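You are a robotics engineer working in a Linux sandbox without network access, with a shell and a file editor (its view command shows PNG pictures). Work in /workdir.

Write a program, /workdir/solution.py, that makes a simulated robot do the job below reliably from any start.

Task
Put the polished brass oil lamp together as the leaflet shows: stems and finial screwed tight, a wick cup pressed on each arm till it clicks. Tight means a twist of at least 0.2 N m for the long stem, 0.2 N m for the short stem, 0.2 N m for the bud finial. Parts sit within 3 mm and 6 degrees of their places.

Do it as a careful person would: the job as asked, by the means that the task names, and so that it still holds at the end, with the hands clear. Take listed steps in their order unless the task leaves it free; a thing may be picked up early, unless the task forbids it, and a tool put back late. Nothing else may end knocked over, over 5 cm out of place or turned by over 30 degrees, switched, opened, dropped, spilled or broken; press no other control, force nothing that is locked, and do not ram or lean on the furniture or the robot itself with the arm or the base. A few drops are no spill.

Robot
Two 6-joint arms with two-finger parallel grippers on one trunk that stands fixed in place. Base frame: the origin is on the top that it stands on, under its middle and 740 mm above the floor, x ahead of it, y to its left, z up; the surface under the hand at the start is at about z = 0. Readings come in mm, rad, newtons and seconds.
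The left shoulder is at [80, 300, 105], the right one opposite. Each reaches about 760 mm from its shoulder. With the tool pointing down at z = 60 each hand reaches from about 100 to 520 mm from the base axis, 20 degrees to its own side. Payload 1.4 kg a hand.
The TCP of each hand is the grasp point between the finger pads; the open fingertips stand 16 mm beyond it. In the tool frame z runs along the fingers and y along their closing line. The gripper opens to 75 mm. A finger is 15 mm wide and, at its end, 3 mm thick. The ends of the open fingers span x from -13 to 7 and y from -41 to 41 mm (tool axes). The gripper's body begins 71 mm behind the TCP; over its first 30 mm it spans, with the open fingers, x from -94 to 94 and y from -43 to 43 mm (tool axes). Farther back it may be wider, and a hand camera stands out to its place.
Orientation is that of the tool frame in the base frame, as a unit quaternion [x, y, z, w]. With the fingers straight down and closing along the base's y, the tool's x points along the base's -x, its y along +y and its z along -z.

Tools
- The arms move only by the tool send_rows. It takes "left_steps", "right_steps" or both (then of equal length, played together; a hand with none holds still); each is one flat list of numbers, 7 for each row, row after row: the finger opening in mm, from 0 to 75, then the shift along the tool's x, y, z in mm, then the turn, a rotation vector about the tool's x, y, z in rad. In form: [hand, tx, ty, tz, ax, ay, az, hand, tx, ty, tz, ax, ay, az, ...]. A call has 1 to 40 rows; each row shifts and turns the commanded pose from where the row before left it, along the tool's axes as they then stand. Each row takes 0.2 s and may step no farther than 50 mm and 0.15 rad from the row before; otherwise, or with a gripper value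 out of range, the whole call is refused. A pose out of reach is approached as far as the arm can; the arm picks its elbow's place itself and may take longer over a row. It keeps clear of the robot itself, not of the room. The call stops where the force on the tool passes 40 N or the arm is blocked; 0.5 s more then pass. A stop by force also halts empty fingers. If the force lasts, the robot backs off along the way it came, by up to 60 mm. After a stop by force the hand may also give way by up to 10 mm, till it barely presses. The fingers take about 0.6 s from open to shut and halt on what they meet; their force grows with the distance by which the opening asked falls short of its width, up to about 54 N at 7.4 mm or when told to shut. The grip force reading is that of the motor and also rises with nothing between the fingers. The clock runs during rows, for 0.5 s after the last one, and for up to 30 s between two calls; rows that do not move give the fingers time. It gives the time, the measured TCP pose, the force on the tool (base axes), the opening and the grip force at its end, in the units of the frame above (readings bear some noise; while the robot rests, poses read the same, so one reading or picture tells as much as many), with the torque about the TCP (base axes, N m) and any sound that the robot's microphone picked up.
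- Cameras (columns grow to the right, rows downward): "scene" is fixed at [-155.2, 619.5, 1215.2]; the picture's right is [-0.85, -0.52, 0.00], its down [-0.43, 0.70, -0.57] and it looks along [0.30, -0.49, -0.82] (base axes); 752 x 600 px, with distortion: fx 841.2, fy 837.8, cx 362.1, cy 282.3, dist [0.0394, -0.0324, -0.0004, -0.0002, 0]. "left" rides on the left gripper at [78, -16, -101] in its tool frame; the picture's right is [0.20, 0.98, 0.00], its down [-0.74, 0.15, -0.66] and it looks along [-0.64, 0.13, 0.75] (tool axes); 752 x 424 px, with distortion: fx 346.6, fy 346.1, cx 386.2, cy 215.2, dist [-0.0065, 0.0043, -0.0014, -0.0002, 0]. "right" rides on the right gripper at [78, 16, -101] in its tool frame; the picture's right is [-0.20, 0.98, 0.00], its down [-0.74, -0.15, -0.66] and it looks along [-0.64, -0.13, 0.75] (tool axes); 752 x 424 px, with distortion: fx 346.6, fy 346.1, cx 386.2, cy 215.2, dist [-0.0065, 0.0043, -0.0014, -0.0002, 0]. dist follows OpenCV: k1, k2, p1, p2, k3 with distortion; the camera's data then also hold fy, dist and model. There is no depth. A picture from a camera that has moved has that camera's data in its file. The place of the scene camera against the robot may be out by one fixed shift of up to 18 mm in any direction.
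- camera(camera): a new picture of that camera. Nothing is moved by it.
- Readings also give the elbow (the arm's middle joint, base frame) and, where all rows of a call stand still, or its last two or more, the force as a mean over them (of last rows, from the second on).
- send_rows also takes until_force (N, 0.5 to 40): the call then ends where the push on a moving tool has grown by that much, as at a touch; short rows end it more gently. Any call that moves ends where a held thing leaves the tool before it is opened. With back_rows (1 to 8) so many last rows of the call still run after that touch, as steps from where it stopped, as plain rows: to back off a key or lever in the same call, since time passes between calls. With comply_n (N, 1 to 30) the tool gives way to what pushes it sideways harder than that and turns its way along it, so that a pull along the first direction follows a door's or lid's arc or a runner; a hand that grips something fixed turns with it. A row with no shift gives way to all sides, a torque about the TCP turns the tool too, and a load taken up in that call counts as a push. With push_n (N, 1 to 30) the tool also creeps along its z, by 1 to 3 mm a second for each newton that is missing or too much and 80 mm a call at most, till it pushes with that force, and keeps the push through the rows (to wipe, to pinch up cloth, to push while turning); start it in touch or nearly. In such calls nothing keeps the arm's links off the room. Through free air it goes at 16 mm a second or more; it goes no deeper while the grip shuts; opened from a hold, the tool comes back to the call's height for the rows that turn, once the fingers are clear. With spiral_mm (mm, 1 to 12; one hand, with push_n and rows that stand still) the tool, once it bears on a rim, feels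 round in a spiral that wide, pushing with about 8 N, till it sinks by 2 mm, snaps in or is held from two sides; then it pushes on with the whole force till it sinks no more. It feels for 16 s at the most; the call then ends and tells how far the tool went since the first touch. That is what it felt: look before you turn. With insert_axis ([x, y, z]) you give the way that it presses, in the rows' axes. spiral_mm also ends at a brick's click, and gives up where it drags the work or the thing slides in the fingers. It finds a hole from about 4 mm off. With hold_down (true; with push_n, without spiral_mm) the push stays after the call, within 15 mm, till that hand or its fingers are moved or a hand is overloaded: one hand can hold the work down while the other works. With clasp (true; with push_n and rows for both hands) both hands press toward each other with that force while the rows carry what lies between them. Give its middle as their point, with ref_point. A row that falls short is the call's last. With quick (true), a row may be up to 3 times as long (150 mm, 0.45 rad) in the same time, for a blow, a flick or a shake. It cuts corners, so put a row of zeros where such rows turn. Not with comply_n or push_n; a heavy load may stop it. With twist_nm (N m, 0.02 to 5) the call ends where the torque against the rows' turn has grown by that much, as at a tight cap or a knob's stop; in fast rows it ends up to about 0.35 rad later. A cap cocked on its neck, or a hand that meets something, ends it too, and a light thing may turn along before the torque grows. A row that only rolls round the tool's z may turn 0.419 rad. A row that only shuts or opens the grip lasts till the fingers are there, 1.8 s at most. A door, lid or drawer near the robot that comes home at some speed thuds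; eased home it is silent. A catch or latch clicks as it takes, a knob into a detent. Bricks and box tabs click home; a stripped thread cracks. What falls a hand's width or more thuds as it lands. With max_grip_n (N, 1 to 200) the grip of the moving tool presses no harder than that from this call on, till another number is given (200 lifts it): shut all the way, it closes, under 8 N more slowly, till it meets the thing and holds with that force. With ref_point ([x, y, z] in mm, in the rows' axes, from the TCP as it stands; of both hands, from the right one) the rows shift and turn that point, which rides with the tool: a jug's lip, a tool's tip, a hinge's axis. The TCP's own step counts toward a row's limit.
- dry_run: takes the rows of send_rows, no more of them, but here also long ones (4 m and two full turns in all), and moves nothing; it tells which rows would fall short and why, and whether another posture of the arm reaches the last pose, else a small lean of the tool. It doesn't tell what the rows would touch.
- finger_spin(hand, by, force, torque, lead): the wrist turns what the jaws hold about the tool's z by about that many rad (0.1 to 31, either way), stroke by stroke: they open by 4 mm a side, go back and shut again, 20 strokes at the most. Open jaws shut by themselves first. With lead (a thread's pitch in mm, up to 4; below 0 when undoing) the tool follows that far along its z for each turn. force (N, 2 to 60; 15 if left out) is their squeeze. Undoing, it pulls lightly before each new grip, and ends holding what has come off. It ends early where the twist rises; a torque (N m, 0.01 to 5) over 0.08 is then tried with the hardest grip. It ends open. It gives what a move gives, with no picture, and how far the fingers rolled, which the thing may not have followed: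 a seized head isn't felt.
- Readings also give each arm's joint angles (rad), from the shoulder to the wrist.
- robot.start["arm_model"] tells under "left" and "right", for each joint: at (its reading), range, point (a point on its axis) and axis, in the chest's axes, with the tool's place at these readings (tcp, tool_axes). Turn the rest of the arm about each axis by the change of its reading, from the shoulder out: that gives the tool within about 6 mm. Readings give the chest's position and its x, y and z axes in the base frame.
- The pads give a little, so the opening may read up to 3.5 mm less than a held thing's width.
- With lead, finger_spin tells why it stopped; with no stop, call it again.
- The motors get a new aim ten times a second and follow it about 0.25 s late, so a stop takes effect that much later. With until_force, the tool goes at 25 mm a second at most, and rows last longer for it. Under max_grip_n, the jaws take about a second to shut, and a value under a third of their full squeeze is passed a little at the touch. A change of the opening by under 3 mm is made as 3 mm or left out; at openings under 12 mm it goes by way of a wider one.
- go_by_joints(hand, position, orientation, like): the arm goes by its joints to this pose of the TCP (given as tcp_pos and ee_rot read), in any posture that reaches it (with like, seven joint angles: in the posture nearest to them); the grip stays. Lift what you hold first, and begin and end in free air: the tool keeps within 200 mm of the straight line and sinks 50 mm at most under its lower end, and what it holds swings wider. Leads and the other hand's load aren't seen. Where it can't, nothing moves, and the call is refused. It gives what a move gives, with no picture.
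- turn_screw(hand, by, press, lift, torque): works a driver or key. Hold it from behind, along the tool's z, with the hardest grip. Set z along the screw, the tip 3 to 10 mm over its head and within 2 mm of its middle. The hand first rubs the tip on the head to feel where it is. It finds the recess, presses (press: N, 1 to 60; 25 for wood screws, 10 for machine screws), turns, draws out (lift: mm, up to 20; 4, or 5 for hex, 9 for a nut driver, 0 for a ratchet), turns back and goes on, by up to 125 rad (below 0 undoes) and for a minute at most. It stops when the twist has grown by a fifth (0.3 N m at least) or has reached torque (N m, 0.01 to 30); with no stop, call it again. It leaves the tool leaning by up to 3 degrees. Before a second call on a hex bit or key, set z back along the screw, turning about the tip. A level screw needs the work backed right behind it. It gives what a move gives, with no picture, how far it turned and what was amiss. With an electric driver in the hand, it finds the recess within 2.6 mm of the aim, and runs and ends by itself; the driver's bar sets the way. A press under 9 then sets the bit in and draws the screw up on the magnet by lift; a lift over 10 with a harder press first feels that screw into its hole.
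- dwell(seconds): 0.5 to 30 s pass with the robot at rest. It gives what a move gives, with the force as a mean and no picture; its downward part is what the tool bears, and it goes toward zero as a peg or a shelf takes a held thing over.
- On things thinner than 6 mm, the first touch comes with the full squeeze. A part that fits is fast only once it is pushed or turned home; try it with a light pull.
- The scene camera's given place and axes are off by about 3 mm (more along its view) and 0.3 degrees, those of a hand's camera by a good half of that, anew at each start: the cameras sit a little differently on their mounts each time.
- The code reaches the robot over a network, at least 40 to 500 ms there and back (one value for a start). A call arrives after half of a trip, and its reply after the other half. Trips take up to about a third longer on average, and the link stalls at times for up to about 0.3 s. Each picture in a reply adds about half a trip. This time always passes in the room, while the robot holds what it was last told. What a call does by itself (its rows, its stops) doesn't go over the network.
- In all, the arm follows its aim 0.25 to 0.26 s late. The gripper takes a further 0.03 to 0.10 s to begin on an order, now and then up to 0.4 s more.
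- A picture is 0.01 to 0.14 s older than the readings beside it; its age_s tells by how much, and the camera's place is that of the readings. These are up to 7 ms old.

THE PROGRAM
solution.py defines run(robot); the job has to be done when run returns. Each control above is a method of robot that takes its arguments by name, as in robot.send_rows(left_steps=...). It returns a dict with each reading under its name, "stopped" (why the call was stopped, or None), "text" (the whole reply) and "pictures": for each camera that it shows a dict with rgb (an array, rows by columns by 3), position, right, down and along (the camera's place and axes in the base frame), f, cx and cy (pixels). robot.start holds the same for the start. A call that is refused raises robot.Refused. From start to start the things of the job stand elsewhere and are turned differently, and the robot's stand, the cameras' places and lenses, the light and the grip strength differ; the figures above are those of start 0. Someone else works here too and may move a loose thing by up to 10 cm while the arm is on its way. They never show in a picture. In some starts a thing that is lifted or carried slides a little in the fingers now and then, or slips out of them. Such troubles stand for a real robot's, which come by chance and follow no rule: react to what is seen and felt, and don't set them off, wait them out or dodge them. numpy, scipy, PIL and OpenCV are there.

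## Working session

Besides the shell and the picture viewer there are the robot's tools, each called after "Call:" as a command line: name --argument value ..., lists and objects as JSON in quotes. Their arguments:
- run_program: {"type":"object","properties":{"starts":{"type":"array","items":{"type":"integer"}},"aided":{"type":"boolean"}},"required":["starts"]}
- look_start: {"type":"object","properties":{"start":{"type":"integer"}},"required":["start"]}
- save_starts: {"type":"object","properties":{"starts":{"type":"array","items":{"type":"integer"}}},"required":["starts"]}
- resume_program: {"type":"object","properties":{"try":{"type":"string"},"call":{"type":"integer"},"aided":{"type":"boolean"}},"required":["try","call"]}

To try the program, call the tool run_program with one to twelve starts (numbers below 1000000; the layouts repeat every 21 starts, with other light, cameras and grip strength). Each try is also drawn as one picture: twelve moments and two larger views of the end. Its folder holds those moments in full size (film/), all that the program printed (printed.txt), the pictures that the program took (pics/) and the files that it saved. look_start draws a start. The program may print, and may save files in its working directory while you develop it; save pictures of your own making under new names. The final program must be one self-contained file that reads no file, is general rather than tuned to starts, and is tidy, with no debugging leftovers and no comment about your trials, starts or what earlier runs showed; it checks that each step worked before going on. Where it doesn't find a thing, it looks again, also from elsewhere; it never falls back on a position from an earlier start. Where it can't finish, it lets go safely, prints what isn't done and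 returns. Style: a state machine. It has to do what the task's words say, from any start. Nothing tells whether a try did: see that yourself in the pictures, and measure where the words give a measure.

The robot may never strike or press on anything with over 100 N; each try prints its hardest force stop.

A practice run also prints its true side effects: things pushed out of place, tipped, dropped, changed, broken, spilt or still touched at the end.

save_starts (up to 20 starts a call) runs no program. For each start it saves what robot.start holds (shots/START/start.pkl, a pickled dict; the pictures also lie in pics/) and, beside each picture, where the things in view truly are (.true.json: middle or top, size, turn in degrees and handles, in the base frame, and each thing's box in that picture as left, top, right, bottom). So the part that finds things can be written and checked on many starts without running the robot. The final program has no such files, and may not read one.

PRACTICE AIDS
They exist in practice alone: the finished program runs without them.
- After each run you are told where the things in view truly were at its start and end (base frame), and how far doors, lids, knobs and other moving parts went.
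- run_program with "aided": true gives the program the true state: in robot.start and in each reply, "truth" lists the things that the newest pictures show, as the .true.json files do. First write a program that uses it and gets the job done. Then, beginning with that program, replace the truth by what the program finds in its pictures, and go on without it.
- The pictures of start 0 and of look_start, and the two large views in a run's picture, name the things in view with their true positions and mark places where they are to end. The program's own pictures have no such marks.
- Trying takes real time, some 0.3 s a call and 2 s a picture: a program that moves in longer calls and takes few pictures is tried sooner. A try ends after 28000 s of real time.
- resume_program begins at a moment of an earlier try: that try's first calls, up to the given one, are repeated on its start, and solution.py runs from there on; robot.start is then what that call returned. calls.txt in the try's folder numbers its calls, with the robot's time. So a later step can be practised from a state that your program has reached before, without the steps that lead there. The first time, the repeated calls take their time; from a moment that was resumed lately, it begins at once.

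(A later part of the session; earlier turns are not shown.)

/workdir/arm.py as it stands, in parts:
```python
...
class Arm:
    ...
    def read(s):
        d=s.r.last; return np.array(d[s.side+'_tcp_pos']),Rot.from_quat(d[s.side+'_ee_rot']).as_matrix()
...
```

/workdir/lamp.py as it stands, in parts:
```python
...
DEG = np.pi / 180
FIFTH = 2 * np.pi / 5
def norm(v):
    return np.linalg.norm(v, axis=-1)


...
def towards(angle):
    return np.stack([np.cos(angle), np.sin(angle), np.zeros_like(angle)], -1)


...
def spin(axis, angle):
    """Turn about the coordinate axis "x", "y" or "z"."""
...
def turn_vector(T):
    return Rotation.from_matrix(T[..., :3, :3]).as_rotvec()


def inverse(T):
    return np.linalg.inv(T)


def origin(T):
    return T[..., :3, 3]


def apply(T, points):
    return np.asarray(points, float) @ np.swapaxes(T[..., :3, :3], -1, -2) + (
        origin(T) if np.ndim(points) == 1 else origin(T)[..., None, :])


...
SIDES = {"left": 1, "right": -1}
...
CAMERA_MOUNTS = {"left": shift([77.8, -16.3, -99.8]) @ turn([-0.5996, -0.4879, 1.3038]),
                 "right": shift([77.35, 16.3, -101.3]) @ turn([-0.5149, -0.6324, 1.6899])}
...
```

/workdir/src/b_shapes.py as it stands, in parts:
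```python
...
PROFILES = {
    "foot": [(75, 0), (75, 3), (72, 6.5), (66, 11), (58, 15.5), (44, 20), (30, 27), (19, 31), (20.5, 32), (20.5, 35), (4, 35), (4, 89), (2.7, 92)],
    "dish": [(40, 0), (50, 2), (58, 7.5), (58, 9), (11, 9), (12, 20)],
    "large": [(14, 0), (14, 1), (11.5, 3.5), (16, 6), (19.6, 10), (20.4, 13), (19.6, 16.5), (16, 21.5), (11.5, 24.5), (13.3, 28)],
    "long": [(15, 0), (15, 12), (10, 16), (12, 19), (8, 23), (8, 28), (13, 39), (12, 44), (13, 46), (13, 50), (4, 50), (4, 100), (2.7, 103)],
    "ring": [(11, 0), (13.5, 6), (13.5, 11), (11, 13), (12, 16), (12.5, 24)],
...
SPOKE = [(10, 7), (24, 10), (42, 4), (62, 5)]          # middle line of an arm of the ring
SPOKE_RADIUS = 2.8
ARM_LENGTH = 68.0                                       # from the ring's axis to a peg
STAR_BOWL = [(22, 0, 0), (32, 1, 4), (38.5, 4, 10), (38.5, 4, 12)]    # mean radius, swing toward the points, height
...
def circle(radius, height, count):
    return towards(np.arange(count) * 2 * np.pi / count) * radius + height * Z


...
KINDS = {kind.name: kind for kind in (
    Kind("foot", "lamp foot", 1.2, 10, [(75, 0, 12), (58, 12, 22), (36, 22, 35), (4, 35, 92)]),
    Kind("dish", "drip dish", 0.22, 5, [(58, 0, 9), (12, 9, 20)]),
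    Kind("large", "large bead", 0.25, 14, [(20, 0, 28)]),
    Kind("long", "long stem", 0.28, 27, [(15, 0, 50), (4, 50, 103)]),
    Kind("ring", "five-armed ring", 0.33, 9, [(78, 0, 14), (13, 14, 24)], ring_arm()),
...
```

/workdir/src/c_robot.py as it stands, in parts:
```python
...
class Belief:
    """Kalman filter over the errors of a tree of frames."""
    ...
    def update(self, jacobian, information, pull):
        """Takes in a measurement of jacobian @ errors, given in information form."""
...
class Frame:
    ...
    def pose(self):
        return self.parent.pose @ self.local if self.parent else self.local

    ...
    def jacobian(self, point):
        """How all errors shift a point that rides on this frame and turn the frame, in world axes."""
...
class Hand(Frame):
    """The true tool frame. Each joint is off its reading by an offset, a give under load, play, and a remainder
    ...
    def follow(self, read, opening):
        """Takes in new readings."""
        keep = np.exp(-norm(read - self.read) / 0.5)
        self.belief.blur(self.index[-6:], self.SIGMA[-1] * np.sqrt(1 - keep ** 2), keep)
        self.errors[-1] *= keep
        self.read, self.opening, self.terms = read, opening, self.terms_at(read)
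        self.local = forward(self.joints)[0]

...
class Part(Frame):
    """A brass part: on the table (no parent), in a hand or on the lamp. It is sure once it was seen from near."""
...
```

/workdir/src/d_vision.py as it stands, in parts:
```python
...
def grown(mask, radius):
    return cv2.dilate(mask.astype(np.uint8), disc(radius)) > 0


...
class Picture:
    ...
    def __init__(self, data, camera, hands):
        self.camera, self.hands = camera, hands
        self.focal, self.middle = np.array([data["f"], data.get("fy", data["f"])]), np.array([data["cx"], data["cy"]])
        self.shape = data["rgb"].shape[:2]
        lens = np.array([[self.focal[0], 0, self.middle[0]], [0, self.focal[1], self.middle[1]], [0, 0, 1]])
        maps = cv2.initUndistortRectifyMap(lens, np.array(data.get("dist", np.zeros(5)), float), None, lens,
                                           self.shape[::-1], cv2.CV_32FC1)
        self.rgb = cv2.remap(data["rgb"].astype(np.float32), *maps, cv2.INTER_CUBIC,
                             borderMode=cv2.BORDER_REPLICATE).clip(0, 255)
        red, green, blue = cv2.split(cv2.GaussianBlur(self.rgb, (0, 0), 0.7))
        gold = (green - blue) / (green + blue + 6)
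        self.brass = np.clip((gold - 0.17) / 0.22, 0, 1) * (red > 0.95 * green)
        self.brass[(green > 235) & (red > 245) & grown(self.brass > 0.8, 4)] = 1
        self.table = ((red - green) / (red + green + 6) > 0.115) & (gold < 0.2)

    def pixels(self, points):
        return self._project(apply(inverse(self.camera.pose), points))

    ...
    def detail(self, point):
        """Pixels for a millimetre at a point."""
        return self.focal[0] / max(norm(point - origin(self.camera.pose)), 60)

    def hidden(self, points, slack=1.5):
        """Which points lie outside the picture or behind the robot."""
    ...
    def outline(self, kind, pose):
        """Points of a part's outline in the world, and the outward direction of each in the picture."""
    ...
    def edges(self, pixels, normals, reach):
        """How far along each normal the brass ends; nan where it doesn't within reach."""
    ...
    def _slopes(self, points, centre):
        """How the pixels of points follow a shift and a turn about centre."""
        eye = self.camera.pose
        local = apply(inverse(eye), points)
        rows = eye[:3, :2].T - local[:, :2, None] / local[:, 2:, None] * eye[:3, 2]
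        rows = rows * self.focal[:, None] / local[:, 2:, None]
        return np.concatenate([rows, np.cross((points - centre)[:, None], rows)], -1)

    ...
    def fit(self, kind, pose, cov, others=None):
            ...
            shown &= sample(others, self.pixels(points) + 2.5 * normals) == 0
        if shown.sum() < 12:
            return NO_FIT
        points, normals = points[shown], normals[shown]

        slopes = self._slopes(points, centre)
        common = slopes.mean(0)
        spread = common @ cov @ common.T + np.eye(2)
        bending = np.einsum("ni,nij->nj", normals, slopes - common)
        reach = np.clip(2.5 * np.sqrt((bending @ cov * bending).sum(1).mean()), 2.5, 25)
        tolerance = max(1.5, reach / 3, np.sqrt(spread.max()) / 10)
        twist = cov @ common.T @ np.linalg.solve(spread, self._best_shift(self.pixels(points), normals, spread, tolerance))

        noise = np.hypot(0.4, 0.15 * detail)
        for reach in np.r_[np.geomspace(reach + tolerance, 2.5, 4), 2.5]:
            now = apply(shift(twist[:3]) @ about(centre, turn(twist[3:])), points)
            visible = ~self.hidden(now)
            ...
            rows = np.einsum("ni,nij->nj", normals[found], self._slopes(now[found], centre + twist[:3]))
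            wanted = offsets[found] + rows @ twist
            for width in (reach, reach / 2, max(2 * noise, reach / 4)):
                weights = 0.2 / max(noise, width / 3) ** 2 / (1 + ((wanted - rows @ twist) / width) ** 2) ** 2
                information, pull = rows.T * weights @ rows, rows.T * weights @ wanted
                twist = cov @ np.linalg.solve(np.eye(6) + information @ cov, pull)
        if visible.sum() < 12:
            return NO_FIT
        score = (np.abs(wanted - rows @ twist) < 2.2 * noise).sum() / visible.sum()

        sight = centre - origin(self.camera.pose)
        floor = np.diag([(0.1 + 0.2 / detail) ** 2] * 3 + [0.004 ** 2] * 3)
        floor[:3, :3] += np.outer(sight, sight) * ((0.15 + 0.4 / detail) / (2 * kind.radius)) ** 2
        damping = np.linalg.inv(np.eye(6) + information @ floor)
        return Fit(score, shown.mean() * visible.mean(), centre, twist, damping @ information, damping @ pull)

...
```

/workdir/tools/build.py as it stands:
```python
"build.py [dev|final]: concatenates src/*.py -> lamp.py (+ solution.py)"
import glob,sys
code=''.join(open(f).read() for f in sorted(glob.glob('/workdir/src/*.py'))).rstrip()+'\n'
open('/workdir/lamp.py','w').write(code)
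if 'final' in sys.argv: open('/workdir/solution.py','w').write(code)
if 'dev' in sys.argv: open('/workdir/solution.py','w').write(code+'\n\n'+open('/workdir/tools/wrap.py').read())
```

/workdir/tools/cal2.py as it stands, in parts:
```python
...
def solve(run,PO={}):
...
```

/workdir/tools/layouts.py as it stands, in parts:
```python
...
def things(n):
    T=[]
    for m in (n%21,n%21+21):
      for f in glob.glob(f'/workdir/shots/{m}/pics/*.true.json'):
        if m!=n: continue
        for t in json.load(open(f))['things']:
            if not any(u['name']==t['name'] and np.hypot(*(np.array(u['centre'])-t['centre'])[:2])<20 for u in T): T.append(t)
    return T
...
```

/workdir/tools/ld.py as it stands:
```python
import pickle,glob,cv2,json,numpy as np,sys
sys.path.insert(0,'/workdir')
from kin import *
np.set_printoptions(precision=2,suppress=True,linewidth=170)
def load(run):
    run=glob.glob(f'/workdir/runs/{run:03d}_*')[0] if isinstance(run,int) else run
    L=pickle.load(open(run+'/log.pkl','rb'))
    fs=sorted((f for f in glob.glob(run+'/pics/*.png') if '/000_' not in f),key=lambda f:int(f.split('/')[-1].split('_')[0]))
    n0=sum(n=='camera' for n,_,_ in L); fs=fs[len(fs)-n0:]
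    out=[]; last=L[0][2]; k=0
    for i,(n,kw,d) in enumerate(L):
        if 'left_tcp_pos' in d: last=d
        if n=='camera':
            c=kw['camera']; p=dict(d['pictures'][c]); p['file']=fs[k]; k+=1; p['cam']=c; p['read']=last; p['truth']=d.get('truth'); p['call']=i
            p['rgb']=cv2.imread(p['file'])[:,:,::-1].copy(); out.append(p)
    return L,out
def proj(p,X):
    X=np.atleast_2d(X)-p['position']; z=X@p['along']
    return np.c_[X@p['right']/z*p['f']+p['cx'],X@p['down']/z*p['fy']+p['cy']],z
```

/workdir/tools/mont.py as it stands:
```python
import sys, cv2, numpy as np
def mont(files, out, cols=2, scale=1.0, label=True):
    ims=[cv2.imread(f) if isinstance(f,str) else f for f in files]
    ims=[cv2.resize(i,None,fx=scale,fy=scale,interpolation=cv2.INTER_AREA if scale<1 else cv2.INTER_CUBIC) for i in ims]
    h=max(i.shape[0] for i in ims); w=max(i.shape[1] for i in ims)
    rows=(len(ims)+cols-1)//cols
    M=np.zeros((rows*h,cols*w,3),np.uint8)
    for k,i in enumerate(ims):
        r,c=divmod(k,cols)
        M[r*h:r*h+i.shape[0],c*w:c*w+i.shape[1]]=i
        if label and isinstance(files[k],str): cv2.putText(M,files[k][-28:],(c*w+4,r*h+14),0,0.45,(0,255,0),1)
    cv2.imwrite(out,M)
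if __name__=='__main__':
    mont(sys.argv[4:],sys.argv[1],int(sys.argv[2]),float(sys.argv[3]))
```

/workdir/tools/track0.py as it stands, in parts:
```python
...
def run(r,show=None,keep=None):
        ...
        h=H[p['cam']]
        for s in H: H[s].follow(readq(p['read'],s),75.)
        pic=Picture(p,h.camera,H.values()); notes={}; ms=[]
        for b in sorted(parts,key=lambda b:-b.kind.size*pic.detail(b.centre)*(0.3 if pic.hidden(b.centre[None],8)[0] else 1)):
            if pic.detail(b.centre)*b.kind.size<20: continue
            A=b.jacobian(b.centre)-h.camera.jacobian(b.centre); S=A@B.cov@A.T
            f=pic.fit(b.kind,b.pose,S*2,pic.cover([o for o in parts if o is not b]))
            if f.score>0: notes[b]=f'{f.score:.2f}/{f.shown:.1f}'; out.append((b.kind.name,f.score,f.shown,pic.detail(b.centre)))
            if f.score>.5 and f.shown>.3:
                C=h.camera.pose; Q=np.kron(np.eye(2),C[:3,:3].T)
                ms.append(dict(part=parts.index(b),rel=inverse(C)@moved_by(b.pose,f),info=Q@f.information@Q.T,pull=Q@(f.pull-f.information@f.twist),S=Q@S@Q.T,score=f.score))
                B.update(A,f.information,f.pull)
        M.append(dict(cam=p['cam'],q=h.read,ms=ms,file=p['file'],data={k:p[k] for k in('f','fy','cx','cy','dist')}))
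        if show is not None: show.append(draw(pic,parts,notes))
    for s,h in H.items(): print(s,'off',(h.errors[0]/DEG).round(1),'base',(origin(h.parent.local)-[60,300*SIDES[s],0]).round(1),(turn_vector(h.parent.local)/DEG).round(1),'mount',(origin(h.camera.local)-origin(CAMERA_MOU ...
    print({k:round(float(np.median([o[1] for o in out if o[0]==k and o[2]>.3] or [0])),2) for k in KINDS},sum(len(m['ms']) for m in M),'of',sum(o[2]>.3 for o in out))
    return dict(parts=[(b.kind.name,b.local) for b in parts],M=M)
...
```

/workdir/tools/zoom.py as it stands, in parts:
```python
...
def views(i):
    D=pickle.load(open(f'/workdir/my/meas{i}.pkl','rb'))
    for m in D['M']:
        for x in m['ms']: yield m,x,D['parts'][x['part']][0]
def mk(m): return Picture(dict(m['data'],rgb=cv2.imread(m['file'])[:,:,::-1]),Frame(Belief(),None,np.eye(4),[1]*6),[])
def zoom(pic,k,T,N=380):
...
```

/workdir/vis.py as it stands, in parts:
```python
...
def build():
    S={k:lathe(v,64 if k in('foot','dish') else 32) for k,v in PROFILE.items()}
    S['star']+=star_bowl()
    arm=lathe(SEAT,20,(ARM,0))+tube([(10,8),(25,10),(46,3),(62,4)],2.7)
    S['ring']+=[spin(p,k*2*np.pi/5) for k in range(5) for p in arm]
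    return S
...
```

```bash
cd /workdir && sed -i 's/< 2.2 \* noise).sum()/< 3 * noise).sum()/' src/d_vision.py && cat > tools/shapefit.py <<'E'
from zoom import *
from scipy.spatial import cKDTree
import re
def pack(name):
    if name=='ring': return np.r_[np.ravel(PROFILES['ring']),np.ravel(PROFILES['seat']),np.ravel(SPOKE),SPOKE_RADIUS,ARM_LENGTH]
    if name=='star': return np.r_[np.ravel(PROFILES['star']),np.ravel(STAR_BOWL)]
    return np.ravel(PROFILES[name]).astype(float)
def dense(rings): return np.vstack([a+(b-a)*t for a,b in zip(rings,rings[1:]) for t in np.linspace(0,1,13)])
def surf(name,v):
    n=2*len(PROFILES[name]); out=[dense([circle(r,h,64) for r,h in v[:n].reshape(-1,2)])]; f=[]
    if name=='ring':
        m=n+2*len(PROFILES['seat']); f=[dense([circle(r,h,28) for r,h in v[n:m].reshape(-1,2)])+v[-1]*X]; S=v[m:-2].reshape(-1,2)
        for (x0,z0),(x1,z1) in zip(S,S[1:]):
            s=apply(spin('y',np.arctan2(x1-x0,z1-z0)),circle(v[-2],0,12)); f.append(dense([s+(x0,0,z0),s+(x1,0,z1)]))
    if name=='star':
        a=np.linspace(-.5,.5,17)*FIFTH; f=[dense([towards(a)*(r+s*np.cos(5*a))[:,None]+h*Z for r,s,h in v[n:].reshape(-1,3)])]
    return np.vstack(out+[apply(spin('z',k*FIFTH),p) for k in range(5) for p in f])
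D={}
for name in KINDS:
    v=pack(name); S=surf(name,v); D[name]=dict(v=v,tree=cKDTree(S),d=np.stack([(surf(name,v+e*.01)-S)/.01 for e in np.eye(len(v))],-1).astype('f4'),obs=[])
for i in range(8):
    last=None
    for m,x,name in views(i):
        if m is not last:
            pic=mk(m); last=m; h=Hand(Belief(),m['cam']); h.parent.local=np.eye(4); h.local=inverse(CAMERA_MOUNTS[m['cam']]); pic.camera=h.camera; pic.hands=[h]
        T=x['rel']; c=apply(T,KINDS[name].height/2*Z); det=pic.detail(c)
        if det<.9: continue
        P,n=pic.outline(KINDS[name],T); ok=~pic.hidden(P,3); P,n=P[ok],n[ok]
        if len(P)<20: continue
        d=pic.edges(pic.pixels(P),n,max(3,2.5*det)); ok=np.isfinite(d); P,n,d=P[ok],n[ok],d[ok]
        Jp=np.einsum('ni,nij->nj',n,pic._slopes(P,c)); Js=np.einsum('ni,nij->nj',Jp[:,:3]@T[:3,:3],D[name]['d'][D[name]['tree'].query(apply(inverse(T),P))[1]])
        D[name]['obs'].append([Jp,Js,d,det,np.zeros(6),np.linalg.inv(np.diag([.5]*3+[.005 if name not in('long','short','finial') else .02]*3)**2)*(1 if i!=1 else .1)])
src=open('/workdir/src/b_shapes.py').read()
fmt=lambda a:'['+', '.join('('+', '.join(f'{round(float(x),1)+0:g}' for x in r)+')' for r in a)+']'
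for name,e in D.items():
    v=e['v']; s=np.zeros(len(v)); n=2*len(PROFILES[name])
    for it,wd in enumerate((2,1.5,1,.7,.7)):
        H=np.eye(len(v))*3; H[1,1]=1e6; b=np.zeros(len(v))
        for k in range(1,len(v)-2,2):
            if name!='star' and v[k]==v[k+2]: a=np.zeros(len(v)); a[k]=1; a[k+2]=-1; H+=1e5*np.outer(a,a)
        for o in e['obs']:
            Jp,Js,d,det,xi,Si=o; nz=np.hypot(.4,.15*det); w=.2/nz**2/(1+((d-Jp@xi-Js@s)/(wd*max(det,1.3)))**2)**2*min(1,(det/2)**2)
            A=np.linalg.inv(Jp.T*w@Jp+Si); Bm=Jp.T*w@Js; o[4]=A@(Jp.T*w@(d-Js@s))
            H+=Js.T*w@Js-Bm.T@A@Bm; b+=Js.T*w@d-Bm.T@A@(Jp.T*w@d)
        s=np.linalg.solve(H,b)
    v=v+s; pr=v[:n].reshape(-1,2); pr[:,1]=np.maximum.accumulate(pr[:,1])
    put=lambda k,a:re.sub(f'    "{k}": \\[\\(.*?\\)\\],\n',f'    "{k}": {fmt(a)},\n',src,flags=re.S,count=1)
    src=put(name,pr); print(name,len(e['obs']),np.abs(s).max().round(1),end='; ')
    if name=='ring':
        m=n+2*len(PROFILES['seat']); src=put('seat',v[n:m].reshape(-1,2)); src=re.sub(r'SPOKE = \[.*?\]',f'SPOKE = {fmt(v[m:-2].reshape(-1,2))}',src)
        src=re.sub(r'SPOKE_RADIUS = [\d.]+',f'SPOKE_RADIUS = {v[-2]:.1f}',src); src=re.sub(r'ARM_LENGTH = [\d.]+',f'ARM_LENGTH = {v[-1]:.1f}',src)
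    if name=='star': src=re.sub(r'STAR_BOWL = \[.*?\]',f'STAR_BOWL = {fmt(v[n:].reshape(-1,3))}',src)
open('/workdir/src/b_shapes.py','w').write(src); print()
E
cat > tools/trackall.sh <<'E'
cd /workdir; python tools/build.py; (python tools/track0.py 0 1 2 3 > /tmp/a.txt & python tools/track0.py 4 5 6 7 >/tmp/b.txt; wait)
E
sed -i 's/if f.score>.5 and f.shown>.3/if f.score>.4 and f.shown>.3/' tools/track0.py
for i in 1 2 3 4; do sh tools/trackall.sh; python tools/shapefit.py; done; sh tools/trackall.sh; grep -h foot /tmp/a.txt /tmp/b.txt; sed -n 4,21p src/b_shapes.py
```

```text
foot 71 1.6; dish 28 0.5; large 34 0.9; long 23 1.8; ring 59 4.0; small 33 0.7; short 70 1.5; star 43 1.4; finial 50 0.8; cup 238 2.0; 
foot 68 1.6; dish 27 0.4; large 34 0.4; long 23 0.8; ring 59 0.7; small 33 0.5; short 70 0.4; star 42 1.3; finial 50 0.6; cup 250 1.1; 
foot 67 1.1; dish 27 0.1; large 34 0.4; long 23 0.9; ring 59 0.5; small 33 0.2; short 70 0.2; star 42 1.0; finial 50 0.4; cup 235 1.0; 
foot 65 1.8; dish 27 0.2; large 34 0.2; long 23 0.8; ring 59 0.7; small 34 0.2; short 70 0.1; star 41 0.4; finial 50 0.4; cup 242 0.9; 
{'foot': 0.76, 'dish': 1.0, 'large': 0.95, 'long': 0.98, 'ring': 0.88, 'small': 0.96, 'short': 0.97, 'star': 0.95, 'finial': 0.91, 'cup': 0.85} 280 of 280
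{'foot': 0.81, 'dish': 0.98, 'large': 0.83, 'long': 0.97, 'ring': 0.75, 'small': 0.83, 'short': 0.99, 'star': 0.85, 'finial': 0.94, 'cup': 0.83} 50 of 50
{'foot': 0.82, 'dish': 0.58, 'large': 0.94, 'long': 0.95, 'ring': 0.92, 'small': 0.99, 'short': 0.91, 'star': 0.81, 'finial': 0.94, 'cup': 0.77} 239 of 241
{'foot': 0.71, 'dish': 0.98, 'large': 0.95, 'long': 0.93, 'ring': 0.92, 'small': 1.0, 'short': 0.93, 'star': 0.7, 'finial': 0.95, 'cup': 0.78} 260 of 261
{'foot': 0.71, 'dish': 0.19, 'large': 0.9, 'long': 0.86, 'ring': 0.79, 'small': 0.98, 'short': 0.92, 'star': 0.53, 'finial': 0.93, 'cup': 0.81} 230 of 236
{'foot': 0.82, 'dish': 1.0, 'large': 0.92, 'long': 0.87, 'ring': 0.6, 'small': 0.98, 'short': 0.9, 'star': 0.9, 'finial': 0.72, 'cup': 0.69} 187 of 187
{'foot': 0.85, 'dish': 0.87, 'large': 0.88, 'long': 0.72, 'ring': 0.93, 'small': 0.98, 'short': 0.94, 'star': 0.96, 'finial': 0.84, 'cup': 0.79} 237 of 239
{'foot': 0.8, 'dish': 0.48, 'large': 0.84, 'long': 0.81, 'ring': 0.83, 'small': 1.0, 'short': 0.84, 'star': 0.74, 'finial': 0.84, 'cup': 0.84} 194 of 202
PROFILES = {
    "foot": [(74, 0), (74.9, 5.3), (74.7, 5.3), (64.8, 9.7), (57.6, 14.8), (44.1, 20.5), (29.8, 26.7), (19.1, 31.2), (20.6, 32), (21.6, 34.8), (3.6, 34.8), (3.7, 88.3), (3.1, 90.3)],
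    "dish": [(40, 0), (49.9, 3.2), (58.2, 7.8), (58.1, 8.5), (11, 8.5), (12.3, 20.7)],
    "large": [(13.3, 0), (14, 0.9), (11.5, 3.5), (15.7, 6.5), (20, 11.5), (20.6, 12.7), (20.4, 15.2), (15.8, 20.9), (10.4, 24.7), (13.1, 28.1)],
    "long": [(14.8, 0), (14.6, 11.9), (8.9, 17.8), (10.7, 20.9), (9.1, 23.6), (8.9, 31.2), (13.5, 40.2), (13.7, 43.6), (13.6, 45.6), (13.4, 50.2), (3.7, 50.2), (3.3, 99.9), (2, 102.9)],
    "ring": [(15, 0), (15.2, 7.1), (15.1, 10.7), (11.5, 12.9), (11.8, 16.7), (13.2, 23.8)],
    "small": [(10.8, 0), (14, 3.7), (14.8, 9.8), (14.6, 13.6), (11.2, 19.8)],
    "short": [(13.7, 0), (13.8, 11.7), (7.8, 19.8), (9, 26.3), (12.7, 30.1), (12.8, 38.2), (3.5, 38.2), (3.6, 66.9), (2.5, 69.2)],
    "star": [(11, 0), (11.6, 17.9), (11.7, 17.9)],
    "finial": [(13.9, 0), (13.6, 12.3), (6.4, 18.1), (11.2, 24.3), (12.6, 29.8), (11.4, 34.8), (4.5, 46.7), (0.7, 54.1)],
    "cup": [(11.3, 0), (11.6, 0.8), (4, 5.3), (15.5, 10.6), (16.6, 11.1), (19, 21.1), (18.9, 21.1)],
    "seat": [(5, -0.3), (8.8, 3.6), (6.9, 8.8), (8.9, 12.1), (9.6, 13.8), (3.3, 13.8), (2.5, 19.6), (2.3, 20.6)],
}
SPOKE = [(10.6, 5.1), (26.9, 10.4), (44.8, 4.2), (59.7, 5.7)]          # middle line of an arm of the ring
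SPOKE_RADIUS = 3.0
ARM_LENGTH = 67.8                                       # from the ring's axis to a peg
STAR_BOWL = [(21.3, -0.7, -0.7), (33, -0.5, 3.5), (39.6, 2.8, 11.4), (39.7, 2.7, 12)]    # mean radius, swing toward the points, height
```

```bash
cd /workdir && python - <<'E'
import sys; sys.path.insert(0,'tools')
from layouts import *
from collections import Counter
C=Counter((t['name'],tuple(t['size']),t['tilt'],tuple(t['foot_top_z'])) for n in range(40) for t in things(n))
for k in sorted(C): print(k,C[k])
E
cat > /tmp/t.py <<'E'
import sys; sys.path.insert(0,'/workdir/tools')
from zoom import *
ims=[]
for i,name in ((4,'dish'),(4,'star'),(5,'ring'),(7,'dish'),(4,'foot')):
    D=pickle.load(open(f'/workdir/my/meas{i}.pkl','rb')); T=[t for n,t in D['parts'] if n==name][0]; best=(1e9,)
    for m in D['M']:
        if not m['ms']: continue
        x=m['ms'][0]; rel=x['rel']@inverse(D['parts'][x['part']][1])@T; o=origin(rel)
        if o[2]>50 and abs(o[0]/o[2])<.9 and -.5<o[1]/o[2]<.1 and norm(o)<best[0]: best=(norm(o),m,rel)
    if len(best)>1: ims.append(zoom(mk(best[1]),KINDS[name],best[2])[:380])
mont(ims,'/workdir/my/m1.jpg',5)
E
python /tmp/t.py
```

```text
('bud finial', (28.0, 28.0, 54.0), 93, (-2.0, 29.0)) 38
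('five-armed ring', (148.0, 142.0, 24.0), 0, (0.0, 24.0)) 40
('lamp foot', (150.0, 150.0, 91.0), 0, (0.0, 91.0)) 40
('large bead', (41.0, 39.0, 28.0), 0, (0.0, 28.0)) 39
('leaflet', (420.0, 193.0, 265.0), 0, (0.0, 265.0)) 38
('long stem', (30.0, 30.0, 103.0), 92, (-2.0, 30.0)) 39
('short stem', (28.0, 28.0, 69.0), 92, (-2.0, 28.0)) 40
('small bead', (30.0, 29.0, 20.0), 0, (0.0, 20.0)) 39
('small star dish', (80.0, 80.0, 22.0), 0, (0.0, 22.0)) 40
('wick cup', (37.0, 37.0, 22.0), 0, (0.0, 22.0)) 187
('wide drip dish', (116.0, 116.0, 20.0), 0, (0.0, 20.0)) 40
```

View /workdir/my/m1.jpg

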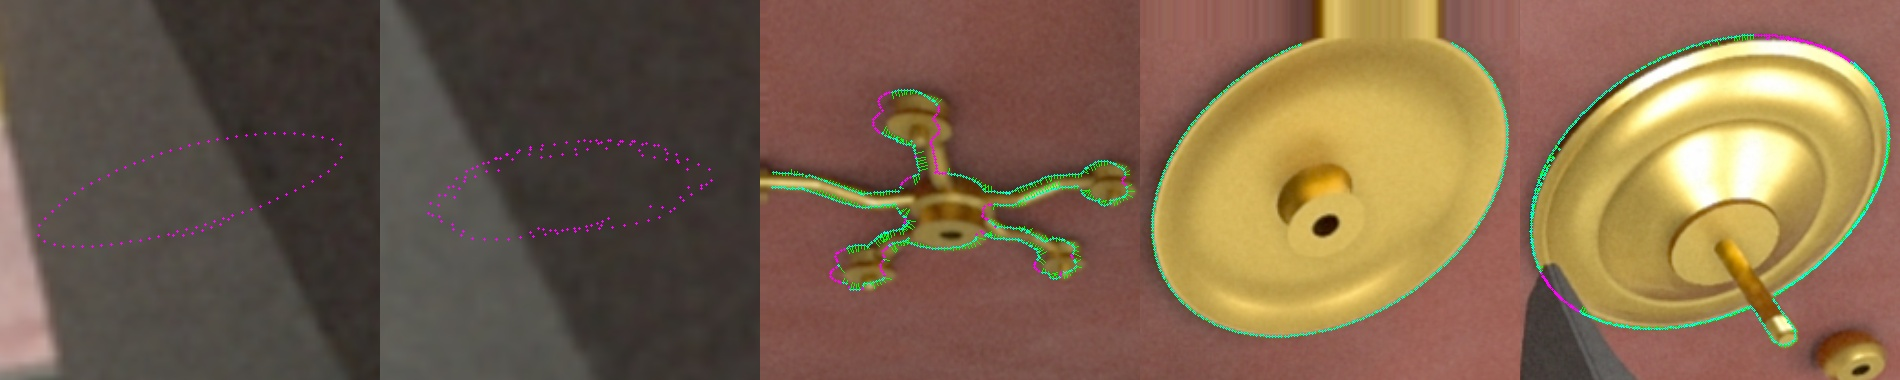

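```bash
cd /workdir && python - <<'E'
import re
s=open('src/b_shapes.py').read()
new='''PROFILES = {
    "foot": [(74.7, 0), (74.9, 4.5), (65, 10), (57.6, 14.8), (44, 20.5), (19.1, 31.2), (21, 32), (21, 34.6),
             (3.7, 34.6), (3.7, 88.3), (2.7, 91)],
    "dish": [(40, 0), (50, 3), (58.1, 7.6), (58.1, 8.6), (11, 8.6), (12.2, 20.3)],
    "large": [(13.8, 0), (14, 0.9), (11.5, 3.5), (15.7, 6.5), (20, 11.5), (20.5, 12.7), (20.3, 15.2), (15.8, 20.9),
              (10.8, 24.7), (13.1, 28)],
    "long": [(14.8, 0), (14.8, 11.9), (8.9, 17.8), (10.9, 20.9), (9, 23.6), (8.9, 31.2), (13.4, 40.2), (13.5, 50.1),
             (3.6, 50.1), (3.6, 100), (2.4, 103)],
    "ring": [(15, 0), (15.1, 10.7), (11.5, 12.9), (12, 19), (13, 23.9)],
    "small": [(10.9, 0), (14, 3.9), (14.9, 9.8), (14.5, 14), (11.1, 19.9)],
    "short": [(13.8, 0), (13.8, 11.8), (7.8, 19.8), (9, 26.3), (12.8, 30.1), (12.8, 38.1), (3.6, 38.1), (3.6, 66.7),
              (2.5, 69.1)],
    "star": [(11, 0), (11, 17), (12, 21.5)],
    "finial": [(13.8, 0), (13.8, 12.1), (6.4, 18.1), (11.2, 24.3), (12.6, 29.8), (11.4, 34.8), (4.5, 46.7), (0.9, 54)],
    "cup": [(11.4, 0), (11.4, 1.2), (5.5, 5), (13, 8.7), (16.6, 11.3), (17.8, 17.5), (18.8, 21.2)],
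    "seat": [(5.5, 0), (8.8, 3.6), (6.9, 8.8), (9.2, 12.1), (9.5, 13.8), (2.9, 13.8), (2.8, 19.4), (2, 20.8)],
}'''
s=re.sub(r'PROFILES = \{.*?\n\}',new,s,flags=re.S)
s=re.sub(r'STAR_BOWL = .*','# The bowl of the star dish as (mean radius, swing toward its points, height).\nSTAR_BOWL = [(22, 0, 0), (33, 0, 3.5), (39.6, 2.8, 11), (39.6, 2.8, 12)]',s)
open('src/b_shapes.py','w').write(s)
s=open('src/d_vision.py').read()
s=s.replace("        self.brass[(green > 235) & (red > 245) & grown(self.brass > 0.8, 4)] = 1\n","        gleam = (green > 190) & (cv2.morphologyEx(green, cv2.MORPH_TOPHAT, np.ones((13, 13))) > 20)\n        self.brass[gleam & grown(self.brass > 0.8, 5)] = 1\n")
open('src/d_vision.py','w').write(s)
E
sed -i 's/if f.score>.4 and f.shown>.3/if f.score>.6 and f.shown>.3 and pic.detail(b.centre)>.7/' tools/track0.py; sh tools/trackall.sh; grep -h foot /tmp/a.txt /tmp/b.txt | head -3
cat > tools/hyper.py <<'E'
from track0 import *
np.set_printoptions(precision=1,suppress=True,linewidth=200)
def ekf(i,verbose=False):
    D=pickle.load(open(f'/workdir/my/meas{i}.pkl','rb')); B=Belief(); H={s:Hand(B,s) for s in SIDES}; ll=0; E=[]
    parts=[Part(B,KINDS[n],T,[3,3,.5,.01,.01,.05]) for n,T in D['parts']]; cnt=Counter()
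    for m in D['M']:
        h=H[m['cam']]; h.follow(m['q'],75.); cnt[h]+=1; before=inverse(h.camera.pose)@parts[0].pose; chi=[]
        for x in m['ms']:
            b=parts[x['part']]; C=h.camera.pose; Q=np.kron(np.eye(2),C[:3,:3]); T=C@x['rel']; c=b.centre
            y=np.r_[apply(T,b.kind.height/2*Z)-c,turn_vector(T@inverse(b.pose))]; L=Q@x['info']@Q.T; pull=L@y+Q@x['pull']
            A=b.jacobian(c)-h.camera.jacobian(c); sc=np.array([1,1,1,.02,.02,.02]); w,V=np.linalg.eigh((L+L.T)/2*np.outer(sc,sc)); k=w>.05
            W=(V[:,k]*np.sqrt(w[k])).T/sc; z=(V[:,k]/np.sqrt(w[k])).T@(pull*sc); S=W@A@B.cov@A.T@W.T+np.eye(k.sum()); d2=z@np.linalg.solve(S,z)
            ll-=.5*np.linalg.slogdet(S)[1]+(8+k.sum())/2*np.log1p(d2/8); chi.append(d2/max(1,k.sum())); f=min(1,(8+k.sum())/(8+d2)); B.update(A,L*f,pull*f)
        if cnt[h]>8 and len(chi)>2:
            M=inverse(h.camera.pose)@parts[0].pose@inverse(before); p=origin(inverse(h.camera.local)); E.append([norm(apply(M,p)-p),norm(turn_vector(M))/DEG,np.median(chi)])
    if verbose:
        for s,h in H.items(): print(s[0],*(h.errors[:-1]*1000).round().astype(int),(turn_vector(h.parent.local)*1000).round(),origin(h.parent.local)[2].round())
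    return ll,E
def total(runs=(0,2,3,4,5,6,7),v=False):
    R=[ekf(i,v) for i in runs]; E=np.vstack([r[1] for r in R]); return round(sum(r[0] for r in R),1),np.median(E,0).round(2).tolist(),np.quantile(E,.9,0).round(2).tolist()
if __name__=='__main__':
    print(total(v=True)); S0=Hand.SIGMA.copy()
    for row in (1,2,3):
        for f in (.3,2.5):
            Hand.SIGMA=S0.copy(); Hand.SIGMA[row]*=f; print(row,f,total())
E
cd tools; python hyper.py
```

```text
{'foot': 0.74, 'dish': 1.0, 'large': 0.92, 'long': 0.98, 'ring': 0.89, 'small': 0.97, 'short': 0.97, 'star': 0.93, 'finial': 0.91, 'cup': 0.86} 251 of 280
{'foot': 0.82, 'dish': 0.99, 'large': 0.82, 'long': 0.96, 'ring': 0.77, 'small': 0.82, 'short': 0.98, 'star': 0.8, 'finial': 0.92, 'cup': 0.78} 42 of 50
{'foot': 0.77, 'dish': 0.6, 'large': 0.92, 'long': 0.95, 'ring': 0.92, 'small': 0.99, 'short': 0.92, 'star': 0.85, 'finial': 0.94, 'cup': 0.75} 148 of 239
l [ -2  -8   3 -62   4 -30] [0 1 0 2 0 0] [0 2 0 2 0 0] [ -1. -10.  -0.] 0.0
r [-2  6  4 43 -8 43] [0 1 0 4 1 0] [0 1 0 1 1 0] [  1. -24.   0.] -6.0
l [-14  12   3  18 -61 -17] [0 1 1 0 0 0] [0 0 0 2 2 2] [ -8. -22.   0.] -3.0
r [ 6  5 -6  6 11 28] [ 0  0  0 -1  0  0] [ 0  0  0  0  2 -1] [ -1. -10.   0.] -3.0
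l [  1   3 -12  18   0   2] [ 0  1 -1  1  0  0] [0 0 0 1 3 1] [ -1. -14.  -0.] -6.0
r [ 15   2  -4 -48  66  21] [0 1 0 0 0 0] [ 0  0  0 -3  2  1] [  5. -11.  -0.] -3.0
l [ 0  7 11 -5  3 -4] [0 1 0 1 0 0] [0 0 0 1 2 1] [ -5. -20.  -0.] -4.0
r [-5  0  4 -1  1  8] [0 1 0 0 0 0] [ 0  0  0  2  1 -1] [ -1. -16.  -0.] -3.0
l [ 3 -1  2 20 14 48] [0 1 0 1 1 0] [0 0 0 2 4 0] [ -2. -13.   0.] -2.0
r [ -2   8   4  14 -16  32] [0 1 0 1 1 0] [0 0 0 1 4 0] [ -4. -23.   0.] -1.0
l [ -7  -4   4 -22 -28 -12] [0 1 0 0 0 0] [0 0 0 1 3 1] [ -6. -17.  -0.] -2.0
r [ -3  14  -5  -4 -11  24] [0 0 0 1 1 0] [0 0 0 1 3 0] [  2. -20.   0.] -3.0
l [ 11   1   6 -24  50   6] [0 1 0 1 0 0] [0 0 0 2 4 1] [  2. -23.   0.] -3.0
r [  7  16  -2 -28  28 -13] [0 0 0 1 0 0] [0 0 0 2 3 0] [  5. -19.   0.] -1.0
(np.float64(-4094.2), [0.82, 0.2, 0.23], [1.81, 0.36, 0.44])
1 0.3 (np.float64(-4086.8), [0.85, 0.19, 0.23], [1.75, 0.39, 0.44])
1 2.5 (np.float64(-4115.1), [0.83, 0.2, 0.24], [1.8, 0.36, 0.45])
2 0.3 (np.float64(-4088.3), [0.76, 0.21, 0.23], [1.73, 0.38, 0.44])
2 2.5 (np.float64(-4118.0), [0.79, 0.2, 0.24], [1.83, 0.37, 0.44])
3 0.3 (np.float64(-3871.8), [0.67, 0.16, 0.35], [1.37, 0.3, 0.7])
3 2.5 (np.float64(-4733.6), [1.19, 0.27, 0.2], [2.44, 0.47, 0.41])
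```

```bash
cd /workdir/tools && cat > /tmp/t.py <<'E'
import sys; sys.path.insert(0,'/workdir/tools')
from hyper import *
S0=np.array([[.012,.012,.012,.04,.04,.035],[0,.001,.001,.002,.002,.002],[0,0,0,.003,.003,.002],[.001,.0007,.0007,.0013,.0013,.0013]])
Hand.SIGMA=S0; print(total())
t0=Hand.terms_at
def t1(s,q):
    t=t0(s,q); t[1]=q-[0,.45,1.3,1.4,0,0]; return t
Hand.terms_at=t1
for v in (.003,.01):
    Hand.SIGMA=S0.copy(); Hand.SIGMA[1]=v; print(v,total(v=v==.01))
E
python /tmp/t.py
```

```text
(np.float64(-3814.6), [0.68, 0.17, 0.34], [1.35, 0.3, 0.64])
0.003 (np.float64(-3809.1), [0.65, 0.16, 0.35], [1.34, 0.3, 0.63])
l [  0   3   8 -62   4 -30] [ 0  7 -4 -5 -2  0] [0 0 0 2 1 0] [  1. -12.   0.] -1.0
r [-1 12  7 46 -6 44] [ 0  5 -7 -8 -8  0] [ 0  0  0  1 -1  0] [  1. -24.   0.] -7.0
l [-15  19   6  19 -62 -17] [-5  2  0 -9 -1 -1] [0 0 0 2 2 0] [ -9. -22.  -0.] -3.0
r [ 5 10 -6  5  9 29] [ 0  6  4  3 -5  2] [ 0  0  0  0  1 -1] [-4. -9.  0.] -3.0
l [-1 11 -7  9  1  3] [-4  8  2 -3 -6 -1] [0 0 0 1 2 0] [ -2. -16.  -0.] -4.0
r [ 15  11  -4 -52  65  19] [-6  3 -1 -4 -6 -1] [ 0  0  0 -3  1  0] [  5. -13.   0.] -2.0
l [-2 13  2  0  2 -2] [-4  5  2 -2 -1 -3] [0 0 0 1 1 0] [ -4. -18.  -0.] -5.0
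r [-5  5  3  3  0  9] [ 3  7  3 -2  0  5] [0 0 0 2 1 0] [ -2. -14.  -0.] -4.0
l [ 2  8 -1 24 15 49] [ -5   4  -2  -5 -11   0] [0 0 0 2 1 0] [ -2. -14.   0.] -3.0
r [ -3  17  -1  21 -17  31] [  0   6   2  -7 -13   0] [0 0 0 2 1 0] [ -3. -25.  -0.] -3.0
l [ -7   8  -1 -17 -27 -11] [-3  8 -3 -1 -7  0] [0 0 0 1 2 0] [ -7. -19.  -0.] -4.0
r [ -3  19  -7  -2 -13  23] [ 0  5  3 -5 -8  1] [ 0  0  0  0  1 -1] [  1. -21.  -0.] -4.0
l [ 11  10   3 -18  50  11] [-3  2 -6 -7 -4 -4] [0 0 0 1 2 0] [ -0. -25.   0.] -5.0
r [  6  13   0 -25  28 -14] [  0  -4 -10  -7  -6  -1] [0 0 0 2 1 0] [  5. -19.   0.] -3.0
0.01 (np.float64(-3841.9), [0.69, 0.17, 0.35], [1.32, 0.33, 0.65])
```

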